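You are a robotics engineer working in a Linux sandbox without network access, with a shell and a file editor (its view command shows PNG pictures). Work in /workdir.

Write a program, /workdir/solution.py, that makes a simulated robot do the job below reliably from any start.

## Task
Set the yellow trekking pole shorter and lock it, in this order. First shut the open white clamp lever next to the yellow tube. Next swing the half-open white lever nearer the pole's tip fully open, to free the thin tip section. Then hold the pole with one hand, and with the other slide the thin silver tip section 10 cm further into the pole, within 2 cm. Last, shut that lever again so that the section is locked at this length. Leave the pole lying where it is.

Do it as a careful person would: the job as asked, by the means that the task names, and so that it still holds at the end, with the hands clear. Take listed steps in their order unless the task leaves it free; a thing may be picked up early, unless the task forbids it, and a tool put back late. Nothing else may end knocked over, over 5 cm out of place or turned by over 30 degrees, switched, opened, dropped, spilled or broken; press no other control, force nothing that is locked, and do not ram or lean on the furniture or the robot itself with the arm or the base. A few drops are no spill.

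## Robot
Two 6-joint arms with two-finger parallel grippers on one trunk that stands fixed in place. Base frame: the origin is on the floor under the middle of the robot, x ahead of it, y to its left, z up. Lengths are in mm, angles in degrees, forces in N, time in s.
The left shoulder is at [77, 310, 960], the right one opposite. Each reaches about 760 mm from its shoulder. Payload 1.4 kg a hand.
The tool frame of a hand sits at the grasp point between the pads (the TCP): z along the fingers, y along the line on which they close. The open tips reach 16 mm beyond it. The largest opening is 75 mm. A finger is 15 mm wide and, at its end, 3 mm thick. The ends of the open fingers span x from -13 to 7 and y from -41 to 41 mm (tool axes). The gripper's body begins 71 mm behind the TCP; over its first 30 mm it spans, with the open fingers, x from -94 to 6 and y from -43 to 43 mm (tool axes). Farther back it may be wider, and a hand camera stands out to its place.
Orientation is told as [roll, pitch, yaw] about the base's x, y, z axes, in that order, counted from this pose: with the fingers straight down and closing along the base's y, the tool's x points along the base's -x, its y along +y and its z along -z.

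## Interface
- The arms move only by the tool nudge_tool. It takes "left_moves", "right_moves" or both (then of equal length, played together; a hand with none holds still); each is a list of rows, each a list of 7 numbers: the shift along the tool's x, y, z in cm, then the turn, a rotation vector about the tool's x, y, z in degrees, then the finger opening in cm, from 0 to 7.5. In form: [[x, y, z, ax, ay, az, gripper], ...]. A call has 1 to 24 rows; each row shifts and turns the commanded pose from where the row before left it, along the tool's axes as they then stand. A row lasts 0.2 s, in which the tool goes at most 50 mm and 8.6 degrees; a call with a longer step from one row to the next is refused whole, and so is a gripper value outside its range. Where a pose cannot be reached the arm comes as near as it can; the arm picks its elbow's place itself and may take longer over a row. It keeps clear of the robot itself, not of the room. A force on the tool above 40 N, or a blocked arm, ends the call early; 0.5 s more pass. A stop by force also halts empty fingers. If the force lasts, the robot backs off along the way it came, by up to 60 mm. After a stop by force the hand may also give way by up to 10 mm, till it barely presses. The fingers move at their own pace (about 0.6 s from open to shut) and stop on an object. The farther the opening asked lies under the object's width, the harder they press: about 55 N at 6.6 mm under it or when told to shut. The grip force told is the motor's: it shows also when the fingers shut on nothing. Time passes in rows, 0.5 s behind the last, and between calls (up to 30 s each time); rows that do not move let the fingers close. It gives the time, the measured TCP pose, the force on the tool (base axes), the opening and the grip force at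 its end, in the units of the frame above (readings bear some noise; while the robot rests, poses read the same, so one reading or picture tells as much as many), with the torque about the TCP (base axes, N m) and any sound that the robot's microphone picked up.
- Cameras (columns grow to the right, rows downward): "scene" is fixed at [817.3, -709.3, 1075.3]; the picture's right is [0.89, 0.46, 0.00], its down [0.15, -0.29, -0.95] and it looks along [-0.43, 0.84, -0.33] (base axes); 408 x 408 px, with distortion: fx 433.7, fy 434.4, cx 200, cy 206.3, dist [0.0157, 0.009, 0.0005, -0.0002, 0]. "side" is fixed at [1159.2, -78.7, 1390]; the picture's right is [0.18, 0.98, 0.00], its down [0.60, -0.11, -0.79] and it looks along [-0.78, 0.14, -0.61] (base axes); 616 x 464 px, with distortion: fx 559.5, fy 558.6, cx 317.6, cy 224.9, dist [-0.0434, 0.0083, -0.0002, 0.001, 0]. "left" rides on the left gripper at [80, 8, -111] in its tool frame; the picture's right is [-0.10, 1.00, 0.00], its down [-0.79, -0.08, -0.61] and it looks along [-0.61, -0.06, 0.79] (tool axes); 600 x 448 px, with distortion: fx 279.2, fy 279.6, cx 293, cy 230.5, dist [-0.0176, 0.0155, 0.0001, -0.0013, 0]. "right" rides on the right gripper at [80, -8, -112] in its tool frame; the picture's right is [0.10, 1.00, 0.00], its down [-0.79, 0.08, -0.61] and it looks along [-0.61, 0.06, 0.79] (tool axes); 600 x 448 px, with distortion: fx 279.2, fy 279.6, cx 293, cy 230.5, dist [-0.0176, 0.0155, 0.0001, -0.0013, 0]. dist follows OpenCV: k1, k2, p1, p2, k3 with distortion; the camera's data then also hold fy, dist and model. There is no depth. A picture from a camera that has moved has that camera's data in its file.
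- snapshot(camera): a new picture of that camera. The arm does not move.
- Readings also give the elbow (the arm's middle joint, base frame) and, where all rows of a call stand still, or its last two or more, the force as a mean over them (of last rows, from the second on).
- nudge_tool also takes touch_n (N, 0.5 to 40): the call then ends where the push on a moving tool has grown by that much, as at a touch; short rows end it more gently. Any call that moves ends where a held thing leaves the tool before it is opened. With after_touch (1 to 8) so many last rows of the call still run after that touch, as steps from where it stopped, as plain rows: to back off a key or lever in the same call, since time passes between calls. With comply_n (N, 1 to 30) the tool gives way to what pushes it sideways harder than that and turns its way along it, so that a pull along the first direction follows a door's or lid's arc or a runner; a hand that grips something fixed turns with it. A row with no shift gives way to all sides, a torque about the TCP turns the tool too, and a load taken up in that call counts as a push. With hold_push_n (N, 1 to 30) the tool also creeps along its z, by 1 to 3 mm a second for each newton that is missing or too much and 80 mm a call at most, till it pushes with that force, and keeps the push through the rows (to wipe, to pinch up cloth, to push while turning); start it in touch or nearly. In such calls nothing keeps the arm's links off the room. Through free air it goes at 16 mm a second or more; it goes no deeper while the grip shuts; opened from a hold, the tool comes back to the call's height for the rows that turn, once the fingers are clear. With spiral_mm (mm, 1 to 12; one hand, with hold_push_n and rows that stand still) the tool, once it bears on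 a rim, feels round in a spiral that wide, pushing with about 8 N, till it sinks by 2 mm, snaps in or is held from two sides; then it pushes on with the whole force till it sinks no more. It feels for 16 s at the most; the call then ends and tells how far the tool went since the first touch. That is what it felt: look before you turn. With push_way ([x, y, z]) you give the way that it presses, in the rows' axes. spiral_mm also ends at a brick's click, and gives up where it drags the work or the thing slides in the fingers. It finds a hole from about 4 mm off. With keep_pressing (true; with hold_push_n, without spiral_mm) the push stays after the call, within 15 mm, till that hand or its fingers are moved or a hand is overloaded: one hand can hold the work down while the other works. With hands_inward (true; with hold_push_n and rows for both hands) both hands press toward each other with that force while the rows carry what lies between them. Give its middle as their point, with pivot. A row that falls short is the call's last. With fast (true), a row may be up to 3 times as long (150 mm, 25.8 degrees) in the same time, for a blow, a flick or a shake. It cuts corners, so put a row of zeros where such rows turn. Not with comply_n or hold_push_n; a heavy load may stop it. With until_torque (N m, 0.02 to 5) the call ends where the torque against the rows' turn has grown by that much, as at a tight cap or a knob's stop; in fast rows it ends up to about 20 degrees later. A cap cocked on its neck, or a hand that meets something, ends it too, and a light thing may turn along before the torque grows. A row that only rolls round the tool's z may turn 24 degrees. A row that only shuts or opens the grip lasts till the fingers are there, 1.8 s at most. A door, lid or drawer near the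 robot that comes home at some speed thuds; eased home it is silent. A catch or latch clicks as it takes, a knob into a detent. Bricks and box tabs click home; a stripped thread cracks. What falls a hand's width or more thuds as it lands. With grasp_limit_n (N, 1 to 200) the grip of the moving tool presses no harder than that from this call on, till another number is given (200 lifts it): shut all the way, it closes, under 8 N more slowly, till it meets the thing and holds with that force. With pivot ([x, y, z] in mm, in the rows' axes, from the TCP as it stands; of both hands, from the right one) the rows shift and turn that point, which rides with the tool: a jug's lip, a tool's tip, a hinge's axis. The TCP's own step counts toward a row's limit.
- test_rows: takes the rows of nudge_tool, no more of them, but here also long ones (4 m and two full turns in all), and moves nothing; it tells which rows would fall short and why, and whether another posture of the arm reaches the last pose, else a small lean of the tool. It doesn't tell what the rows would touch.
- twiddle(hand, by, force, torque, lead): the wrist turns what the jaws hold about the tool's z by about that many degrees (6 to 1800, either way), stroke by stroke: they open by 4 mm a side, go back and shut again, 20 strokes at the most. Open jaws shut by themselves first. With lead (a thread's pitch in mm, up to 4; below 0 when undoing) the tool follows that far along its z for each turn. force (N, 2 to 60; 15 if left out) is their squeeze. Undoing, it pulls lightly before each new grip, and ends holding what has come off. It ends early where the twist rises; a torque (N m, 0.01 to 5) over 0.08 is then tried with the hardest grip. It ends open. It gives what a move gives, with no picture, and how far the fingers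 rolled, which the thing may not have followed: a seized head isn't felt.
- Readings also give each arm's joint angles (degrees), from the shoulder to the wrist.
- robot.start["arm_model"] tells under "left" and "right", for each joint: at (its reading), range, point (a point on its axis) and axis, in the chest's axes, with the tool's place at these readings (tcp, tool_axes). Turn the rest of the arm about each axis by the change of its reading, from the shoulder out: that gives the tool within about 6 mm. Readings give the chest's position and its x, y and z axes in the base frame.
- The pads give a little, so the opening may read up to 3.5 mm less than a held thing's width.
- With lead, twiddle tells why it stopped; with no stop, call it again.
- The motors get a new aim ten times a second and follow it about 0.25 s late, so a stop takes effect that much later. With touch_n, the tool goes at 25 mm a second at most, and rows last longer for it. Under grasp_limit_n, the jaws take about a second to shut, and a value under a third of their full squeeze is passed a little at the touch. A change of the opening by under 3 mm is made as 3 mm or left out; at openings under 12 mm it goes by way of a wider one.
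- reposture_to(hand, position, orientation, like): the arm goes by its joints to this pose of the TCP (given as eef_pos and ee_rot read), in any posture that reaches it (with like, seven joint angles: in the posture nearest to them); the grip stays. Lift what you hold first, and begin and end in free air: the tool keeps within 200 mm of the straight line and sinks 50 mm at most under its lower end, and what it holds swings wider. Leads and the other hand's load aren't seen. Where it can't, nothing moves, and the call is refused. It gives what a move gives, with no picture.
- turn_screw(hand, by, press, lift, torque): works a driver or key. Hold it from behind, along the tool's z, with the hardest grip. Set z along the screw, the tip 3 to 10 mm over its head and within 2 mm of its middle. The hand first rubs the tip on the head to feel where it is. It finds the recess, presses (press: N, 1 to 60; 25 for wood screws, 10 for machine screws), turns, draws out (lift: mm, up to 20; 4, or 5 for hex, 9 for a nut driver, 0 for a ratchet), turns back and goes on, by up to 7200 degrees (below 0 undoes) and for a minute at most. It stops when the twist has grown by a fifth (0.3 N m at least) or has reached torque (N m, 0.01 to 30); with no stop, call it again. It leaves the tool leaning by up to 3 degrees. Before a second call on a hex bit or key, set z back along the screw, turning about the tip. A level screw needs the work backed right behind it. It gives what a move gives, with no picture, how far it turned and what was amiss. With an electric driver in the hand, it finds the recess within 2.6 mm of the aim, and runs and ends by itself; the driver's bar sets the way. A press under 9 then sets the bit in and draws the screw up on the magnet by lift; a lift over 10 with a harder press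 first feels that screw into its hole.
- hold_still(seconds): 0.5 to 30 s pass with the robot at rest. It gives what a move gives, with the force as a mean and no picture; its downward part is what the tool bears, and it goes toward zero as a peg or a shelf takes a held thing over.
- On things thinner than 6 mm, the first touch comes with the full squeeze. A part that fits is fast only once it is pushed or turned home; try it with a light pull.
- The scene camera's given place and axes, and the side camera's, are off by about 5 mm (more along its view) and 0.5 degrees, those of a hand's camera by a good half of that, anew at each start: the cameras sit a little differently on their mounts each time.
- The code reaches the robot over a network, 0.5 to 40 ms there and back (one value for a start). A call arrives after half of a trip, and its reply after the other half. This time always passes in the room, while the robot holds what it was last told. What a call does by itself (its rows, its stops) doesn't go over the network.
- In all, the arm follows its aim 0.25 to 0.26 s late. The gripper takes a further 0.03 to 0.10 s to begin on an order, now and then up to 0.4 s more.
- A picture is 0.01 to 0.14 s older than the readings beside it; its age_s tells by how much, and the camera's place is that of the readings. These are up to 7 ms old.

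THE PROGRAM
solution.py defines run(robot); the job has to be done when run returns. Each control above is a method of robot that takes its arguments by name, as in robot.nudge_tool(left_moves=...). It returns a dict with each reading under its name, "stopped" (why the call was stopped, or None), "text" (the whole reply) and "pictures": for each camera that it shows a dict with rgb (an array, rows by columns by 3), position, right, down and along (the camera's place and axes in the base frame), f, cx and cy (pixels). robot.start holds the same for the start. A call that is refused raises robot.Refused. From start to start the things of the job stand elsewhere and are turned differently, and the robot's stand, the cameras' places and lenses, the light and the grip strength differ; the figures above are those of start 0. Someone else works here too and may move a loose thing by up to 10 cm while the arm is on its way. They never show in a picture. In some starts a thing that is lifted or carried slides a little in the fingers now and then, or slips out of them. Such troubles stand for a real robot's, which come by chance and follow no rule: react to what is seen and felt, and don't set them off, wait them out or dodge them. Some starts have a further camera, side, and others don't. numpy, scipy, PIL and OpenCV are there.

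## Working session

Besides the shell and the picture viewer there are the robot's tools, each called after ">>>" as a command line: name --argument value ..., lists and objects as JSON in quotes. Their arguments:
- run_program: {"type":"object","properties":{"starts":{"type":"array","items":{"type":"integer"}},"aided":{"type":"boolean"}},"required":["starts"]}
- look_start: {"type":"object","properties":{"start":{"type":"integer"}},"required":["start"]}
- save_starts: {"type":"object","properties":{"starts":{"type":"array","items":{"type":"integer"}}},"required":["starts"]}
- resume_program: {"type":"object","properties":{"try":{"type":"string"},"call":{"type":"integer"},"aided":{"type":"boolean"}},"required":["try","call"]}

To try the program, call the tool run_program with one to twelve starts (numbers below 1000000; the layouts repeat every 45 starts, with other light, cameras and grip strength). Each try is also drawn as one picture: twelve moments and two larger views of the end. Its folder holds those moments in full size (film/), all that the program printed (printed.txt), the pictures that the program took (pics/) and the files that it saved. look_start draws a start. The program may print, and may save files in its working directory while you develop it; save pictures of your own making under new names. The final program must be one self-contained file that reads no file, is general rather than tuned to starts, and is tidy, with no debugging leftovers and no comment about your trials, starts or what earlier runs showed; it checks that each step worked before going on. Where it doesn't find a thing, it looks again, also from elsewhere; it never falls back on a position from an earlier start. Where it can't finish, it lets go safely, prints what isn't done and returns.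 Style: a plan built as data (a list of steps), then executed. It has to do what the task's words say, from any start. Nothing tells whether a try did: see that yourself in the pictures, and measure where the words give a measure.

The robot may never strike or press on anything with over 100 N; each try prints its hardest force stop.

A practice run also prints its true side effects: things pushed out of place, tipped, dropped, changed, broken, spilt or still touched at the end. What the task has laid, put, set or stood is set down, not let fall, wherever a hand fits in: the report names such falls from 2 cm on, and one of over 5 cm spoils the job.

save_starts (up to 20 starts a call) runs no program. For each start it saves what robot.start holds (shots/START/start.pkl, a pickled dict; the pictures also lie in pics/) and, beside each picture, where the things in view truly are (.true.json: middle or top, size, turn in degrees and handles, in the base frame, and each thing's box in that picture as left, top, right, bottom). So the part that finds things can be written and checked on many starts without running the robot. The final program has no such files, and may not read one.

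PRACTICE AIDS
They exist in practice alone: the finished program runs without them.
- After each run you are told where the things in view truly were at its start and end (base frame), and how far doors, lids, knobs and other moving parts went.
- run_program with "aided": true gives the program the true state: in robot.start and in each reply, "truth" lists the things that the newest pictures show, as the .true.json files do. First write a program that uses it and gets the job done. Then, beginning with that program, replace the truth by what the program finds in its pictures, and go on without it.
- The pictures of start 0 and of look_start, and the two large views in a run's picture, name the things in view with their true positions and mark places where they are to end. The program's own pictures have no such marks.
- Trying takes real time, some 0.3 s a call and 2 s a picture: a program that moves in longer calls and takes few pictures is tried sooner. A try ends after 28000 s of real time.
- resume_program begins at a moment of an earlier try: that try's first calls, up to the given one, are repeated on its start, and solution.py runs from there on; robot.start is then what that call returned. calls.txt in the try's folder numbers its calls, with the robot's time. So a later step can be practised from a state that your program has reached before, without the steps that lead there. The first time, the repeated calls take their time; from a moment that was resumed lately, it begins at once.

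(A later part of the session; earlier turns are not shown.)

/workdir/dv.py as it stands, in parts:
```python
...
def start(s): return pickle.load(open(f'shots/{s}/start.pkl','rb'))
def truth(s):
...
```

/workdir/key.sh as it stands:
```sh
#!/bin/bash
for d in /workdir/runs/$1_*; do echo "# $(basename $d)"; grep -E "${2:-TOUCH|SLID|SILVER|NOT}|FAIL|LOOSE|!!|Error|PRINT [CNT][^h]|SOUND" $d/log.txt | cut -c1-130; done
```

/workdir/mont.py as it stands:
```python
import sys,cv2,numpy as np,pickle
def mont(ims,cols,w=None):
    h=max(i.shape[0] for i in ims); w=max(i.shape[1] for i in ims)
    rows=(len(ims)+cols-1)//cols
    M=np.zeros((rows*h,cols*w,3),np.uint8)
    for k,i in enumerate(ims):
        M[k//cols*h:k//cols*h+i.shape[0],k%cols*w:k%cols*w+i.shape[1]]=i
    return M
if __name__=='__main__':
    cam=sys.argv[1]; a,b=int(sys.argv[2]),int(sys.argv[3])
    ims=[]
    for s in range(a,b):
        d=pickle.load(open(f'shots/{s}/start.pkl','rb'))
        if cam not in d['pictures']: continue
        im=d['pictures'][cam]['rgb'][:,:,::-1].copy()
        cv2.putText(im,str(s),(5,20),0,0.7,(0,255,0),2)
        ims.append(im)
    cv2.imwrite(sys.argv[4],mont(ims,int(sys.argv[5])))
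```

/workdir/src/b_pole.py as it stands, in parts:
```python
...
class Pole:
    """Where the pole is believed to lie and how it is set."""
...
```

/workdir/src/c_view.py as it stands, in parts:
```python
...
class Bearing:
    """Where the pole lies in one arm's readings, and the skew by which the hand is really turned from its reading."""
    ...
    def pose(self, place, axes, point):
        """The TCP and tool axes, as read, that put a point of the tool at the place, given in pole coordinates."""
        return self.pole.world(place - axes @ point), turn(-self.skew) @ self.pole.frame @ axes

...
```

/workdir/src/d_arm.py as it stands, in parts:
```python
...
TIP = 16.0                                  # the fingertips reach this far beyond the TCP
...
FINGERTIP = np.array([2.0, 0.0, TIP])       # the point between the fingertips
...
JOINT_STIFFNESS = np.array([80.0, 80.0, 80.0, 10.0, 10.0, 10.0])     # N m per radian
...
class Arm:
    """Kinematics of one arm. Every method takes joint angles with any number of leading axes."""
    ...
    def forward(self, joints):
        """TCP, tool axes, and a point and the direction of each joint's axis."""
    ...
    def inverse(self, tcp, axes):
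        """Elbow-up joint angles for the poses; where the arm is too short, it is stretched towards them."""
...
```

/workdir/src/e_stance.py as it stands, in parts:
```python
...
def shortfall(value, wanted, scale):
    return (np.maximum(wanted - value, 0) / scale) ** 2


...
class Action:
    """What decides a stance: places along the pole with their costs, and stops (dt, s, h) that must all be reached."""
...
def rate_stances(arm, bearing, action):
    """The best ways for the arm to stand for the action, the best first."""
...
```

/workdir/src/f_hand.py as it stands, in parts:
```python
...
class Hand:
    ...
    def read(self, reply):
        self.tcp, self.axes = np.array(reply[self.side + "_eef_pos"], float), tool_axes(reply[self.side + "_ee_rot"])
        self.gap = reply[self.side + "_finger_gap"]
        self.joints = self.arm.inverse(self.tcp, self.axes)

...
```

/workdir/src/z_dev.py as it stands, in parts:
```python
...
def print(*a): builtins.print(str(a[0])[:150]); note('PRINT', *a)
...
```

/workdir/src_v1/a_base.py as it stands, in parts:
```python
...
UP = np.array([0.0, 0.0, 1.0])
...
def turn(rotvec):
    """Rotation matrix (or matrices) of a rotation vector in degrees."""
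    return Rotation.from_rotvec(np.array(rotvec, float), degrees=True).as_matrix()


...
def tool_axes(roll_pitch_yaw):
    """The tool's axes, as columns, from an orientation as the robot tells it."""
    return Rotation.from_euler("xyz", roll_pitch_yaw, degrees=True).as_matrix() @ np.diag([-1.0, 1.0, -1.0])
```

```bash
cd /workdir && ./key.sh 016 "TOUCH|SLID|SILVER|NOT|PRESS|SWEPT|OPEN|LEVER|STANCE"
```

```text
# 016_start1
   TOUCH 2.8 0.0 -0.3 -1.0 1.0 0.0 -0.0
   STANCE 0.0 c 11.4 x 0.8 -0.5 -0.2 z -0.5 -0.6 -0.6
   LEVER 0 65.00 2.36 0.03 [110 60 200 100] view 0.7 0.2 0.7
PRINT Could not shut the upper lever: row 1 steps farther than a row can; nothing moved
PRINT Trouble in withdrawing: row 1 steps farther than a row can; nothing moved
PRINT Trouble in withdrawing: the left hand is kept from its place
  !! 44 clock: 57.7 left_eef_pos: [628.9, 35.8, 745.8] left_ee_rot: [21.2, -19.8, -101.9] left_force: [1.6, -0.8, 0.7] left_wrist_
PRINT Trouble in withdrawing: stopped in row 6 (left hand): the force on the tool passed its limit at 40 N (the readings are from 
   TOUCH 4.9 0.0 -0.1 -1.0 1.0 0.0 -0.0
   STANCE 0.0 c 1.7 x -0.2 0.9 -0.3 z -0.3 -0.4 -0.9
   LEVER 0 35.00 0.80 0.10 [38 60 200 100] view 0.5 0.6 0.7
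   SWEPT -4.5 -1.4 30.7 [38 60 200 100]
   PRESS 0 -3.5 -6.1 26.4 [36 60 200 100]
   PRESS 2.0 -1.1 -6.8 22.8 [36 60 200 100]
   PRESS 4.0 2.8 -9.0 19.6 [36 60 200 100]
   PRESS 6.0 4.4 -8.9 18.1 [36 60 200 100]
   PRESS 0 -4.8 -4.7 25.4 [36 60 200 100]
   PRESS 2.0 -4.8 -5.4 23.6 [36 60 200 100]
   PRESS 4.0 0.2 -8.8 18.9 [36 60 200 100]
   PRESS 6.0 0.5 -8.8 17.9 [36 60 200 100]
   PRESS 8.0 0.9 -8.0 17.2 [36 60 200 100]
   PRESS 10.0 1.8 -7.0 16.0 [36 60 200 100]
   PRESS 12.0 2.1 -6.4 15.2 [36 60 200 100]
  !! 115 clock: 128.9 left_eef_pos: [492.6, -14.1, 769.0] left_ee_rot: [-28.4, -20.2, 28.0] left_force: [0.5, 1.5, 0.9] left_wrist
PRINT Could not shut the upper lever: stopped in row 1 (left hand): the arm was blocked; the commanded pose is now the measured on
   TOUCH 9.8 0.0 0.0 -1.0 -1.0 0.0 0.0
   STANCE 0.0 c 1.1 x 0.5 -0.9 -0.1 z -0.3 -0.1 -0.9
   LEVER 0 95.00 0.51 0.00 [36 60 200 100] view 0.5 -0.2 0.8
   SWEPT 0.2 2.0 29.7 [35 60 200 100]
   PRESS 0 -2.7 -2.1 27.6 [34 60 200 100]
   PRESS 2.0 -3.0 -1.1 26.0 [31 60 200 100]
   PRESS 4.0 -2.2 0.0 23.7 [28 60 200 100]
   PRESS 6.0 -2.6 1.2 23.0 [27 60 200 100]
   PRESS 0 -2.9 0.7 25.2 [26 60 200 100]
   PRESS 2.0 -2.5 0.9 24.5 [26 60 200 100]
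   PRESS 4.0 -2.5 1.1 23.4 [25 60 200 100]
   PRESS 6.0 -2.7 2.9 22.4 [24 60 200 100]
   PRESS 8.0 -1.6 4.0 20.1 [19 60 200 100]
   PRESS 10.0 -0.9 5.7 18.2 [16 60 200 100]
   PRESS 12.0 0.0 6.3 15.1 [8 60 200 100]
   PRESS 14.0 -0.3 7.9 13.8 [6 60 200 100]
   PRESS 16.0 0.4 8.6 11.5 [-0 60 200 100]
   LEVER 0 0.00 2.61 0.53 [-0 60 200 100] view 0.5 -0.2 0.8
   LEVER 0 0.00 -3.42 0.41 [-0 60 200 100] view 0.7 0.0 0.7
   STANCE 147.0 c 0.8 x 0.7 -0.7 -0.1 z 0.0 0.1 -1.0
   LEVER 1 110.00 0.62 0.00 [-0 60 200 100] view 0.4 -0.5 0.8
   OPEN 3.6 -14.9 28.8 0.7 -0.7 -0.1 [-0 110 200 100]
   LEVER 1 105.00 0.92 0.22 [-0 110 200 100] view 0.4 -0.5 0.8
   LEVER 1 110.00 -2.09 0.22 [-0 110 200 100] view 0.5 -0.1 0.9
   STANCE 240.0 c 0.0 x 1.0 0.0 0.0 z 0.0 0.0 -1.0
   SILVER 210.0 3.9 [-0 110 200 100]
   TOUCH 3.0 0.0 0.0 -1.0 1.0 0.0 0.0
   SLID 99.6 [-0 110 107 100]
   SILVER 112.0 4.1 [-0 110 107 100]
   STANCE 147.0 c 0.2 x 0.3 1.0 -0.1 z 0.0 -0.1 -1.0
   LEVER 1 105.00 0.27 0.10 [-0 110 107 100] view 0.5 0.2 0.9
   SWEPT -3.3 -10.2 34.2 [-0 45 107 100]
   PRESS 0 0.5 5.5 31.4 [-0 27 107 100]
   PRESS 2.0 0.6 7.1 28.3 [-0 19 107 100]
   PRESS 4.0 0.8 8.5 26.3 [-0 15 107 100]
   PRESS 6.0 1.7 8.6 24.6 [-0 11 107 100]
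   PRESS 0 -1.6 0.9 26.6 [-0 11 107 100]
   PRESS 2.0 -0.9 0.7 26.0 [-0 11 107 100]
   PRESS 4.0 -0.9 1.0 25.5 [-0 11 107 100]
   PRESS 6.0 -0.6 1.5 24.0 [-0 7 107 100]
   PRESS 8.0 -0.1 1.7 23.1 [-0 5 107 100]
   PRESS 10.0 0.2 2.3 21.1 [-0 0 107 100]
   PRESS 12.0 -0.2 2.5 20.8 [-0 -0 107 100]
   PRESS 14.0 -0.5 2.8 20.6 [-0 -0 107 100]
   PRESS 16.0 0.1 3.1 19.9 [-0 -0 107 100]
   LEVER 1 10.00 0.63 0.17 [-0 -0 107 100] view 0.5 0.1 0.9
   LEVER 1 60.00 0.43 0.07 [-0 -0 107 100] view -0.2 0.4 0.9
   NOT SHUT
# 016_start10
   TOUCH 8.9 0.0 0.0 -1.0 1.0 0.0 0.0
   STANCE 0.0 c 0.1 x -0.0 -1.0 0.0 z 0.0 0.0 -1.0
   LEVER 0 110.00 -5.48 0.62 [110 60 200 100] view 0.5 -0.3 0.8
   SWEPT -0.5 1.4 31.5 [40 60 200 100]
   PRESS 0 -0.6 0.9 29.9 [37 60 200 100]
   PRESS 2.0 -0.3 3.0 26.2 [29 60 200 100]
   PRESS 4.0 -0.0 3.8 25.0 [26 60 200 100]
   PRESS 6.0 -0.0 4.7 23.2 [22 60 200 100]
   PRESS 0 -2.0 3.5 23.9 [22 60 200 100]
   PRESS 2.0 -1.7 3.8 23.6 [22 60 200 100]
   PRESS 4.0 -1.4 3.7 23.3 [22 60 200 100]
   PRESS 6.0 -1.0 4.8 22.2 [20 60 200 100]
   PRESS 8.0 -1.5 4.3 20.4 [15 60 200 100]
   PRESS 10.0 -1.3 5.8 18.2 [8 60 200 100]
   PRESS 12.0 -1.2 6.1 16.8 [4 60 200 100]
   PRESS 14.0 -0.9 6.5 15.4 [-0 60 200 100]
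   PRESS 16.0 -1.2 6.0 15.1 [-0 60 200 100]
   LEVER 0 0.00 -0.80 0.57 [-0 60 200 100] view 0.5 -0.3 0.8
   LEVER 0 5.00 2.17 0.62 [-0 60 200 100] view -0.1 -0.3 0.9
   STANCE 147.0 c 0.1 x -0.0 -1.0 0.0 z 0.0 0.0 -1.0
   LEVER 1 100.00 -1.22 0.00 [-0 60 200 100] view 0.5 -0.3 0.8
   OPEN -0.6 -18.5 30.3 -0.0 -1.0 0.0 [-0 110 200 100]
   LEVER 1 110.00 -4.49 0.47 [-0 110 200 100] view 0.5 -0.3 0.8
   LEVER 1 110.00 -4.41 0.33 [-0 110 200 100] view -0.4 -0.3 0.9
   STANCE 225.0 c 0.0 x 1.0 0.0 0.0 z 0.0 0.0 -1.0
   SILVER 207.0 3.1 [-0 110 200 100]
   TOUCH 11.7 0.0 0.0 -1.0 1.0 0.0 0.0
   SLID 93.9 [-0 108 109 100]
   SILVER 110.0 4.7 [-0 110 109 100]
   STANCE 147.0 c 0.1 x 0.3 -1.0 0.0 z 0.0 0.0 -1.0
   LEVER 1 110.00 -2.80 0.50 [-0 110 109 100] view 0.5 -0.2 0.9
   SWEPT 5.3 -14.0 32.4 [-0 38 109 100]
   PRESS 0 0.0 2.9 28.2 [-0 24 109 100]
   PRESS 2.0 0.6 4.1 26.5 [-0 20 109 100]
   PRESS 4.0 0.3 4.6 24.5 [-0 15 109 100]
   PRESS 6.0 1.0 5.5 22.5 [-0 8 109 100]
   PRESS 0 0.3 2.5 23.3 [-0 8 109 100]
   PRESS 2.0 0.9 2.9 23.1 [-0 8 109 100]
   PRESS 4.0 0.7 2.5 22.7 [-0 8 109 100]
   PRESS 6.0 1.2 3.1 22.8 [-0 8 109 100]
   PRESS 8.0 1.5 3.6 21.0 [-0 4 109 100]
   PRESS 10.0 1.2 3.8 19.9 [-0 -0 109 100]
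   PRESS 12.0 1.4 3.9 19.7 [-0 -0 109 100]
   PRESS 14.0 1.3 3.8 19.6 [-0 -0 109 100]
   PRESS 16.0 1.4 3.9 19.4 [-0 -0 109 100]
   LEVER 1 0.00 -0.86 0.49 [-0 -0 109 100] view 0.5 -0.2 0.9
   LEVER 1 0.00 -1.00 0.46 [-0 -0 109 100] view -0.3 -0.4 0.9
```

```bash
cd /workdir && python - <<'EOF'
from dv import *
for f in ('a_base','b_pole','c_view','d_arm'): exec(open(f'/workdir/src/{f}.py').read())
d=start(19); A=Arm(d['arm_model']['left'],np.array(d['chest position']),np.array(d['chest axes']))
cases=[('T1 ok',0,(420,60),0,0,(-0.1,10.2,4.2,-7,4.2,-0.1)),('T1 bl',0,(420,60),0,0,(-0.1,10.8,4.4,-7.5,4.4,-0.1)),
('T2 ok',0,(420,60),30,0,(-0.2,6.9,6.6,14.5,-5.0,-0.2)),('T2 bl',0,(420,60),30,0,(-0.2,7.5,7.0,15.3,-5.3,-0.2)),
('T3 ok',90,(420,60),30,0,(-0.7,8.6,5.0,12.0,-16.2,3.9)),
('T4 ok',0,(440,-130),30,-50,(-0.2,5.5,3.2,7.9,1.6,-0.5)),('T4 bl',0,(440,-130),30,-50,(-0.2,6.3,3.7,9.0,1.6,-0.5)),
('T5 ok',0,(440,-130),55,-50,(-0.2,3.3,2.2,8.9,0.2,-0.4)),('T5 bl',0,(440,-130),55,-50,(-0.2,4.1,2.7,11.0,0.2,-0.4))]
for n,spin,pos,lean,h,dq in cases:
    axes=turn([0,0,h])@turn([0,-lean,0])@tool_axes([0,0,0])@turn([0,0,spin])
    p=np.array([*pos,705.])-axes@FINGERTIP
    q=A.inverse(p,axes); t,ax,P,_=A.forward(q+dq); _,_,P0,_=A.forward(q)
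    print(n,'q',q.round(),'d',(t-p).round(),np.linalg.norm(t-p).round(),'tool',((t-p)@axes).round(),'cmd',t.round(),'wrist',np.linalg.norm(P[4]-P0[4]).round(),np.linalg.norm(P[3]-P0[3]).round())
EOF
grep -n -B12 -A3 "row 1 steps" runs/016_start1/log.txt | head -24 | cut -c1-170; grep -n -B4 -A1 "!! 115" runs/016_start1/log.txt | cut -c1-300
```

```text
T1 ok q [31. 62. 72. 47. 90. 31.] d [-36.  37. -88.] 102.0 tool [36. 37. 88.] cmd [386.  97. 633.] wrist 102.0 96.0
T1 bl q [31. 62. 72. 47. 90. 31.] d [-39.  39. -93.] 108.0 tool [39. 39. 93.] cmd [383.  99. 628.] wrist 108.0 101.0
T2 ok q [ 38.  44. 111.   0. 108.  34.] d [-124.   79.  -60.] 159.0 tool [137.  79. -10.] cmd [290. 139. 660.] wrist 100.0 62.0
T2 bl q [ 38.  44. 111.   0. 108.  34.] d [-132.   84.  -63.] 169.0 tool [146.  84. -12.] cmd [282. 144. 657.] wrist 107.0 66.0
T3 ok q [ 47.  48. 109.   1. 111. -47.] d [-119.   65.  -82.] 159.0 tool [  65. -144.   11.] cmd [293. 123. 637.] wrist 101.0 67.0
T4 ok q [48. 66. 65. 19. 89. -1.] d [-48.  64. -70.] 107.0 tool [105.   4.  20.] cmd [388. -61. 650.] wrist 79.0 57.0
T4 bl q [48. 66. 65. 19. 89. -1.] d [-57.  74. -78.] 122.0 tool [120.   4.  21.] cmd [379. -51. 641.] wrist 91.0 66.0
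T5 ok q [ 48.  59. 100. -34.  88.  -1.] d [-39.  48. -63.] 88.0 tool [ 87.   1. -14.] cmd [393. -73. 652.] wrist 50.0 29.0
T5 bl q [ 48.  59. 100. -34.  88.  -1.] d [-50.  60. -76.] 109.0 tool [107.   0. -20.] cmd [382. -61. 640.] wrist 62.0 36.0
20-== shut the upper lever 28
21-   STANCE 0.0 c 11.4 x 0.8 -0.5 -0.2 z -0.5 -0.6 -0.6
22-  29 l to 0.0 -10.0 105.0 | at -0.5 -9.0 101.6 | F 2.1 3.7 2.1 | o -222.6 8.9 3.5 | dq 0.1 0.7 -0.3 -0.7 -0.3 -0.5
23-30 l LOOK m=37 sh=0.79 ch -19.6 -9.4 -7.7 -3.4 -2.0 sd 15.4 15.9 14.7 3.3 3.3 skew 0.6 -1.7 2.8 [110 60 200 100] 
24-  31 l to 2.0 12.0 91.2 | at 1.3 11.8 87.5 | F -2.4 -7.2 -3.1 | o -222.6 8.9 3.5 | dq 0.1 -0.9 -0.1 -0.1 -0.2 -0.4
25-32 l LOOK m=33 sh=0.69 ch -2.9 -1.6 0.2 -0.1 -0.5 sd 4.5 2.8 5.2 0.9 2.0 skew 1.0 -2.0 3.0 [110 60 200 100] 
26-   LEVER 0 65.00 2.36 0.03 [110 60 200 100] view 0.7 0.2 0.7
27-  33 l fingers 8 -> 8.0
28-  34 l to 0.0 -53.0 60.0 | at -2.2 -55.6 73.1 | F 5.8 12.7 3.4 | o -222.7 9.0 3.5 | dq -0.3 2.1 -3.0 2.5 -0.2 -0.3
29-  35 l to 0.0 -53.0 60.0 | at 1.8 -51.6 57.5 | F 4.7 11.6 2.8 | o -222.6 9.1 3.5 | dq -0.1 2.6 -4.2 2.8 -0.0 0.1
30-  36 l to 0.0 -53.0 30.0 | at -6.9 -69.1 76.8 | F -0.8 -1.6 3.2 | o -222.7 9.1 3.4 | dq 0.1 8.5 -10.7 9.5 0.1 0.4
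31-  37 l to 0.0 -53.0 30.0 | at -1.3 -54.8 34.9 | F -3.0 -7.3 4.1 | o -222.7 9.1 3.4 | dq 0.0 13.5 -21.1 16.4 -0.4 0.6
32:PRINT Could not shut the upper lever: row 1 steps farther than a row can; nothing moved
33:PRINT Trouble in withdrawing: row 1 steps farther than a row can; nothing moved
34-  38 l to 2.7 -47.0 50.0 | at 1.4 -49.8 54.8 | F -2.9 -7.4 4.7 | o -222.7 9.1 3.4 | dq -0.0 12.4 -20.4 16.6 -0.2 0.3
35-  39 l to 1.4 -49.8 95.0 | at 6.3 -28.3 43.1 | F 0.0 1.3 2.0 | o -222.8 9.3 3.3 | dq -0.1 11.9 -21.1 16.0 0.9 0.4
36-  40 l to 1.4 -49.8 95.0 | at 9.2 -28.5 37.4 | F -1.8 -3.6 2.5 | o -222.8 9.4 3.3 | dq -0.3 10.7 -20.3 14.8 1.5 0.4
90-   PRESS 6.0 0.5 -8.8 17.9 [36 60 200 100]
91-   PRESS 8.0 0.9 -8.0 17.2 [36 60 200 100]
92-   PRESS 10.0 1.8 -7.0 16.0 [36 60 200 100]
93-   PRESS 12.0 2.1 -6.4 15.2 [36 60 200 100]
94:  !! 115 clock: 128.9 left_eef_pos: [492.6, -14.1, 769.0] left_ee_rot: [-28.4, -20.2, 28.0] left_force: [0.5, 1.5, 0.9] left_wrist_torque: [-0.08, -0.05, 0.05] left_finger_gap: 8.2 left_grip_force: 0.0 left_jo
95-PRINT Could not shut the upper lever: stopped in row 1 (left hand): the arm was blocked; the commanded pose is now the measured one
```

```bash
cd /workdir && sed -n '/== slide/,/== shut the lower/p' runs/016_start10/log.txt | cut -c1-170;  sed -n '/== take/,/== shut the upper/p' runs/016_start10/log.txt | tail -5| cut -c1-170; sed -n '/== shut the lower/,/SWEPT/p' runs/016_start10/log.txt | tail -8| cut -c1-170
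```

```text
== slide the tip section in 93
   STANCE 225.0 c 0.0 x 1.0 0.0 0.0 z 0.0 0.0 -1.0
  94 r to 327.0 0.0 95.0 | at 328.3 -0.0 95.9 | F -1.8 3.9 -0.7 | o -220.5 -3.3 10.3 | dq -0.0 -0.2 0.5 -0.6 0.0 0.0
95 r LOOK m=57 sh=0.97 ch -6.3 -4.8 -2.1 0.1 0.1 sd 20.9 33.8 32.7 4.6 4.6 skew 1.9 1.1 4.3 [-0 110 200 100] 
   SILVER 207.0 3.1 [-0 110 200 100]
  96 r to 325.0 0.0 85.0 | at 324.4 -0.6 83.3 | F 1.3 0.6 2.0 | o -220.4 -3.4 10.3 | dq 0.1 0.4 0.7 -0.6 -0.3 -0.2
97 r LOOK m=42 sh=0.92 ch -6.2 -0.8 -2.2 -0.1 -1.1 sd 9.8 7.8 9.4 0.9 2.1 skew 1.6 0.2 4.4 [-0 110 200 100] 
  98 r to 325.0 0.0 0.0 | at 324.3 -1.4 -0.6 | F -0.6 1.6 0.8 | o -220.4 -3.4 10.3 | dq -0.2 0.3 0.6 -0.5 -0.5 -0.3
99 r LOOK m=32 sh=1.00 ch -2.3 -3.2 -1.7 0.7 -0.2 sd 9.2 7.8 10.3 1.0 2.1 skew 1.8 0.1 4.1 [-0 110 200 100] 
  100 r fingers 38 -> 38.1
  101 r to 325.0 0.0 0.0 | at 326.8 -3.5 -0.5 | F 0.4 -1.4 1.5 | o -220.4 -3.4 10.3 | dq -0.3 0.5 -0.3 -0.5 -0.5 -0.5
  102 r to 325.0 0.0 0.0 | at 324.4 2.0 -0.2 | F -0.0 -2.5 -0.1 | o -220.5 -3.3 10.3 | dq -0.0 0.4 -0.3 -0.3 -0.2 -0.1
103 r LOOK m=23 sh=0.86 ch -1.7 1.8 -2.1 -0.2 0.1 sd 8.4 5.1 11.1 0.7 2.0 skew 2.0 0.2 4.2 [-0 110 200 100] 
  104 r fingers 8 -> 8.1
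  105 r to 325.0 0.0 0.0 | at 325.1 0.6 -0.2 | F -0.2 -0.6 -0.0 | o -220.5 -3.3 10.3 | dq 0.1 0.3 -0.3 -0.2 0.0 -0.0
  106 r to 325.0 0.0 0.0 | at 328.1 -1.1 25.7 | F -1.2 -7.7 31.9 | o -220.4 -3.5 10.1 | dq -0.7 5.3 0.9 -6.9 -2.2 -0.9
   TOUCH 11.7 0.0 0.0 -1.0 1.0 0.0 0.0
  107 r to 325.0 0.0 11.7 | at 323.8 3.2 15.8 | F -1.1 0.5 -3.4 | o -220.5 -3.8 10.2 | dq -0.5 -0.3 0.3 -0.2 -0.7 -0.9
  108 r to 325.0 0.0 11.7 | at 325.1 -1.9 10.3 | F -0.1 -0.8 2.0 | o -220.5 -3.8 10.2 | dq -0.6 0.7 0.5 -0.6 -0.7 -0.8
  109 r fingers 38 -> 37.8
  110 r to 325.0 0.0 11.7 | at 326.2 -2.1 10.5 | F -0.3 -0.8 1.8 | o -220.5 -3.8 10.2 | dq -0.1 0.6 0.2 -0.6 0.2 0.0
  111 r to 325.0 0.0 11.7 | at 325.1 0.4 11.0 | F 1.5 -1.6 -0.5 | o -220.5 -3.8 10.2 | dq 0.2 0.0 -0.2 -0.2 0.3 0.3
  112 r fingers 0 -> 13.4
  113 r to 298.9 2.4 19.8 | at 306.8 1.8 19.6 | F 6.0 -1.2 0.3 | o -220.6 -3.9 10.2 | dq 0.8 0.2 -0.3 -0.2 -1.2 0.4
  114 r to 273.9 2.4 19.8 | at 283.7 1.4 19.4 | F 4.6 -1.5 0.5 | o -220.9 -4.0 10.1 | dq 0.8 0.3 -0.8 0.0 -1.5 0.5
  115 r to 248.9 2.4 19.8 | at 260.0 1.3 19.3 | F 5.1 0.4 1.0 | o -220.9 -4.0 10.1 | dq 0.8 0.4 -1.1 0.2 -1.7 0.5
  116 r to 223.9 2.4 19.8 | at 234.6 1.4 18.9 | F 6.3 -2.8 2.1 | o -221.0 -4.0 10.1 | dq 0.6 0.1 -0.7 -0.3 -1.8 0.3
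  117 r to 212.7 2.4 19.8 | at 230.8 1.0 19.2 | F 9.8 -2.1 1.0 | o -221.2 -4.1 10.0 | dq 1.6 0.3 -1.2 -0.9 -1.8 1.4
  118 r to 205.1 2.4 19.8 | at 228.8 -0.5 19.7 | F 13.2 -1.6 1.5 | o -222.4 -4.6 10.0 | dq 2.2 0.3 -1.4 -1.8 -1.7 2.3
  119 r to 198.3 2.4 19.8 | at 224.4 -3.3 19.8 | F 12.8 -0.7 3.3 | o -226.9 -4.8 9.9 | dq 2.2 0.4 -1.7 -2.2 -1.6 2.3
  120 r to 191.4 2.4 19.8 | at 219.6 -4.9 20.2 | F 13.8 -2.0 2.2 | o -231.5 -4.9 9.8 | dq 2.3 0.5 -1.8 -2.7 -1.4 2.4
  121 r to 184.7 2.4 19.8 | at 215.5 -6.3 20.5 | F 16.1 -1.8 2.0 | o -235.0 -4.9 9.6 | dq 2.5 0.5 -2.0 -3.3 -1.3 2.5
   SLID 93.9 [-0 108 109 100]
  123 r to 215.5 -6.3 20.5 | at 218.6 -5.8 20.9 | F 0.9 0.5 2.2 | o -235.0 -4.8 9.6 | dq 0.2 0.5 0.1 0.1 0.0 -0.0
  124 r fingers 37 -> 37.5
  125 r to 215.5 -6.3 20.5 | at 217.2 -3.4 20.8 | F 1.4 -0.3 -3.2 | o -235.0 -4.8 9.6 | dq 0.4 -0.9 0.1 0.0 0.1 0.2
  126 r to 214.7 -2.0 95.0 | at 215.2 -1.8 94.4 | F -0.6 0.5 -3.5 | o -235.0 -4.8 9.6 | dq -0.1 -0.8 -0.3 0.4 0.1 -0.3
  127 r fingers 75 -> 75.0
  128 r to 243.0 0.0 60.0 | at 240.2 1.8 61.5 | F -3.3 5.0 -2.2 | o -235.0 -4.8 9.6 | dq -0.4 -0.8 0.7 -0.3 -0.4 -0.8
129 r LOOK m=41 sh=0.90 ch 3.2 -2.1 11.7 -1.2 -1.2 sd 10.0 8.7 12.5 1.1 2.2 skew 3.5 -0.3 5.5 [-0 110 109 100] 
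   SILVER 110.0 4.7 [-0 110 109 100]
== shut the lower lever 129
  14 l to -220.0 0.0 0.0 | at -221.4 3.3 2.2 | F -0.9 4.8 -2.3 | o 0.2 -10.3 140.4 | dq 0.1 -0.8 0.7 -0.3 0.4 0.1
  15 l to -220.0 0.0 0.0 | at -220.2 -1.7 -1.6 | F -1.0 3.6 -2.2 | o 0.1 -10.3 140.4 | dq 0.2 -0.7 0.2 -0.3 0.1 0.1
  16 l fingers 0 -> 17.9
  17 l to -220.2 -1.5 12.2 | at -220.1 -1.7 12.2 | F -1.5 4.1 0.9 | o 0.1 -10.3 140.4 | dq 0.2 -0.6 -0.2 0.1 0.1 -0.0
== shut the upper lever 26
  132 r to 209.0 36.0 60.0 | at 206.9 38.2 61.6 | F -0.7 -1.4 1.3 | o -235.0 -4.8 9.6 | dq 0.2 0.1 0.9 -0.7 0.3 -0.3
133 r LOOK m=66 sh=0.84 ch -1.9 0.9 1.4 -0.0 0.2 sd 3.9 5.8 6.4 0.9 1.5 skew 3.9 0.6 5.1 [-0 110 109 100] 
   LEVER 1 110.00 -2.80 0.50 [-0 110 109 100] view 0.5 -0.2 0.9
  134 r fingers 8 -> 8.1
  135 r to 147.0 -53.0 60.0 | at 148.8 -53.8 59.0 | F -1.6 2.2 -1.3 | o -235.0 -4.9 9.6 | dq 0.6 -0.9 0.3 -0.2 -0.1 0.5
  136 r to 147.0 -53.0 30.0 | at 145.1 -54.5 31.1 | F 0.3 0.9 1.2 | o -235.0 -4.8 9.6 | dq 0.1 0.4 0.5 -0.5 -0.1 0.1
  137 r to 147.0 4.0 30.0 | at 152.3 -14.0 32.4 | F 0.1 -5.3 2.5 | o -234.9 -4.8 9.6 | dq -0.6 0.4 -0.7 -2.8 1.4 -0.6
   SWEPT 5.3 -14.0 32.4 [-0 38 109 100]
```

```bash
cd /workdir && cat > t12.py <<'EOF'
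import sys,time
from dv import *
for f in ('a_base','b_pole','c_view','d_arm','e_stance'): exec(open(f'src/{f}.py').read())
def comp(arm,q):
    tcp,axes,points,shafts=arm.forward(q)
    J=np.cross(shafts,(tcp+TIP*axes[...,2])[...,None,:]-points)/1000
    return np.einsum('...ki,k,...kj->...ij',J,1000/JOINT_STIFFNESS,J)
for s in range(45):
    d=start(s); o,a=truth(s); T=Pole(o,a,np.eye(5)); B=Bearing(T)
    A={h:Arm(d['arm_model'][h],np.array(d['chest position']),np.array(d['chest axes'])) for h in('left','right')}
    w,hd=('left','right') if a[1]>0 else ('right','left')
    act=Action({0:0},[(0,0,45),(0,6,15)],range(0,360,15),FINGERTIP,lambda axes:0)
    st=rate_stances(A[w],B,act)
    ax=np.array([x.axes for x in st]); q=A[w].inverse(*B.pose(np.array([0,6,15.]),ax,FINGERTIP)); C=comp(A[w],q)
    out=(o-A[w].points[0])*(1,1,0); r=np.linalg.norm(out); out/=r
    txt=f'{s:2d} {w[0]} r{r:.0f} out {(out@T.frame)[:2].round(1)}'
    g0=np.linalg.norm(C@-UP,axis=1)
    k=np.argmin(np.array([x.cost for x in st])+shortfall(-g0,-4.5,1)); z=st[k].axes[:,2]
    txt+=f' c{st[k].cost:.1f} z{z.round(1)} x{st[k].axes[:,0].round(1)} q2 {q[k,2]:.0f} give '+' '.join(f'{np.linalg.norm(C[k]@(-UP+t*out)):.1f}' for t in (0,.15,.3,.45,.6))
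    if g0[k]>4.0: print(txt)
EOF
OMP_NUM_THREADS=1 python t12.py
```

```text
 0 r r562 out [-0.6  0.8] c2.8 z[-0.3  0.  -1. ] x[ 0.7  0.7 -0.2] q2 48 give 6.6 5.3 4.2 3.3 2.9
 1 l r669 out [-0.4 -0.9] c5.5 z[ 0.  -0.7 -0.7] x[ 0.9 -0.4  0.3] q2 42 give 10.7 9.7 8.8 7.8 6.9
 2 l r576 out [-0.2 -1. ] c1.9 z[ 0.  -0.2 -1. ] x[-1.  0. -0.] q2 51 give 6.9 5.7 4.5 3.6 3.0
 3 l r605 out [-0.8 -0.6] c2.3 z[-0.3 -0.1 -0.9] x[ 0.5 -0.9 -0.1] q2 49 give 8.2 6.9 5.6 4.4 3.4
 4 l r501 out [-0.6 -0.8] c0.4 z[ 0.  -0.2 -1. ] x[ 1. -0.  0.] q2 65 give 4.7 3.8 3.2 3.1 3.5
 5 l r554 out [-0.8 -0.6] c1.2 z[-0.1 -0.1 -1. ] x[ 0.5 -0.9  0. ] q2 52 give 6.2 5.0 4.0 3.3 3.1
 6 l r588 out [-0.8 -0.6] c2.3 z[-0.2 -0.2 -1. ] x[ 0.7 -0.7  0. ] q2 48 give 7.4 6.2 5.1 4.0 3.3
 7 l r541 out [-0.5 -0.9] c1.0 z[ 0.  -0.1 -1. ] x[-1.   0.3 -0. ] q2 56 give 5.7 4.5 3.6 3.0 3.0
 9 l r576 out [-0.9 -0.4] c2.0 z[-0.1 -0.3 -0.9] x[-0.5  0.8 -0.2] q2 50 give 7.0 5.7 4.5 3.5 2.9
11 r r493 out [-0.5  0.9] c1.0 z[-0.1 -0.1 -1. ] x[-1.  -0.2  0.1] q2 56 give 4.6 3.9 3.5 3.5 4.0
12 r r560 out [-0.4  0.9] c4.0 z[-0.4  0.  -0.9] x[ 0.8  0.5 -0.4] q2 42 give 6.4 5.2 4.2 3.4 3.1
13 l r502 out [-0.4 -0.9] c0.5 z[ 0.  -0.2 -1. ] x[ 0.9  0.5 -0.1] q2 64 give 4.7 3.7 3.0 2.9 3.4
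15 r r584 out [-0.9  0.4] c2.8 z[-0.3 -0.1 -0.9] x[ 0.2  1.  -0.2] q2 45 give 7.4 6.1 4.9 3.8 3.0
16 l r655 out [-0.9 -0.4] c6.4 z[-0.7  0.1 -0.7] x[-0.2  0.9  0.3] q2 41 give 10.2 9.2 8.3 7.4 6.5
18 r r654 out [-0.8  0.6] c7.1 z[-0.7  0.2 -0.7] x[-0.4 -0.9  0.1] q2 38 give 10.3 9.3 8.4 7.5 6.6
20 l r565 out [-0.6 -0.8] c1.9 z[-0.1 -0.2 -1. ] x[-0.7  0.7 -0.1] q2 51 give 6.5 5.3 4.2 3.4 3.0
22 l r459 out [-0.4 -0.9] c0.4 z[ 0.  -0.2 -1. ] x[ 1. -0.  0.] q2 90 give 4.6 3.5 2.6 2.4 2.9
23 l r532 out [-0.6 -0.8] c0.7 z[ 0.1 -0.2 -1. ] x[-0.9  0.5 -0.2] q2 60 give 5.5 4.3 3.3 2.8 2.9
24 l r657 out [-0.3 -1. ] c5.8 z[ 0.2 -0.7 -0.7] x[ 0.8 -0.3  0.5] q2 42 give 10.1 9.2 8.3 7.5 6.7
25 l r603 out [-1.  -0.3] c2.8 z[-0.3 -0.1 -0.9] x[ 0.2 -1.   0. ] q2 44 give 8.1 6.8 5.6 4.5 3.6
26 r r595 out [-0.8  0.6] c5.3 z[-0.6  0.  -0.8] x[ 0.6 -0.7 -0.4] q2 41 give 7.8 6.7 5.7 4.8 4.1
27 l r698 out [-0.9 -0.5] c9.3 z[-0.7 -0.2 -0.6] x[ 0.   1.  -0.3] q2 37 give 12.4 11.3 10.2 9.1 8.0
28 r r525 out [-0.9  0.5] c0.9 z[-0.2 -0.2 -1. ] x[ 0.3  0.9 -0.3] q2 59 give 5.5 4.3 3.3 2.8 2.9
29 r r597 out [-0.9  0.5] c3.4 z[-0.4 -0.2 -0.9] x[ 0.2  0.9 -0.3] q2 43 give 7.9 6.6 5.4 4.3 3.4
30 r r524 out [-0.6  0.8] c2.0 z[-0.2 -0.1 -1. ] x[ 0.7  0.7 -0.2] q2 49 give 5.1 4.0 3.3 3.0 3.4
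31 r r612 out [-0.9  0.4] c3.7 z[-0.4 -0.1 -0.9] x[ 0.2  0.9 -0.2] q2 42 give 8.6 7.3 6.0 4.7 3.7
32 l r614 out [-0.6 -0.8] c3.1 z[-0.1 -0.3 -0.9] x[-1.   0.3  0. ] q2 47 give 8.5 7.2 5.9 4.7 3.7
33 l r419 out [ 0.3 -1. ] c0.4 z[ 0.  -0.2 -1. ] x[-1.  -0.3  0.1] q2 108 give 4.5 3.3 2.3 2.0 2.6
34 l r538 out [-0.7 -0.7] c0.6 z[ 0.  -0.2 -1. ] x[-0.7  0.7 -0.1] q2 60 give 5.8 4.6 3.5 2.8 2.8
35 l r536 out [-0.5 -0.9] c0.8 z[ 0.1 -0.2 -1. ] x[-0.9  0.5 -0.2] q2 59 give 5.6 4.4 3.4 2.8 2.9
36 l r591 out [-0.5 -0.9] c2.2 z[ 0.  -0.3 -1. ] x[ 0.7 -0.7  0.2] q2 49 give 7.6 6.5 5.4 4.5 3.7
37 r r561 out [-0.9  0.5] c2.8 z[-0.2 -0.1 -1. ] x[ 0.3  1.  -0.2] q2 44 give 6.3 5.1 4.0 3.3 3.0
38 r r561 out [-0.8  0.7] c2.3 z[-0.3 -0.1 -0.9] x[ 0.5  0.8 -0.2] q2 49 give 6.5 5.3 4.2 3.3 2.9
39 l r568 out [-0.5 -0.9] c1.3 z[ 0.  -0.2 -1. ] x[-1.   0.3 -0.1] q2 54 give 6.7 5.5 4.3 3.3 2.8
40 r r599 out [-0.6  0.8] c4.5 z[-0.5  0.  -0.9] x[ 0.6  0.7 -0.4] q2 41 give 8.1 6.8 5.6 4.5 3.6
41 r r507 out [-0.7  0.7] c1.1 z[-0.2 -0.1 -1. ] x[ 0.7  0.7 -0.2] q2 61 give 4.9 3.8 3.0 2.8 3.2
42 l r386 out [ 0.1 -1. ] c0.4 z[ 0.  -0.2 -1. ] x[-1.  -0.3  0.1] q2 122 give 4.5 3.1 2.0 1.6 2.3
43 r r561 out [-0.8  0.6] c3.1 z[-0.3 -0.1 -0.9] x[ 0.7  0.7 -0.3] q2 43 give 6.3 5.1 4.0 3.3 3.0
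44 l r620 out [-0.3 -1. ] c2.8 z[-0.2 -0.3 -0.9] x[ 0.8 -0.5 -0. ] q2 49 give 8.9 7.5 6.2 5.0 3.8
```

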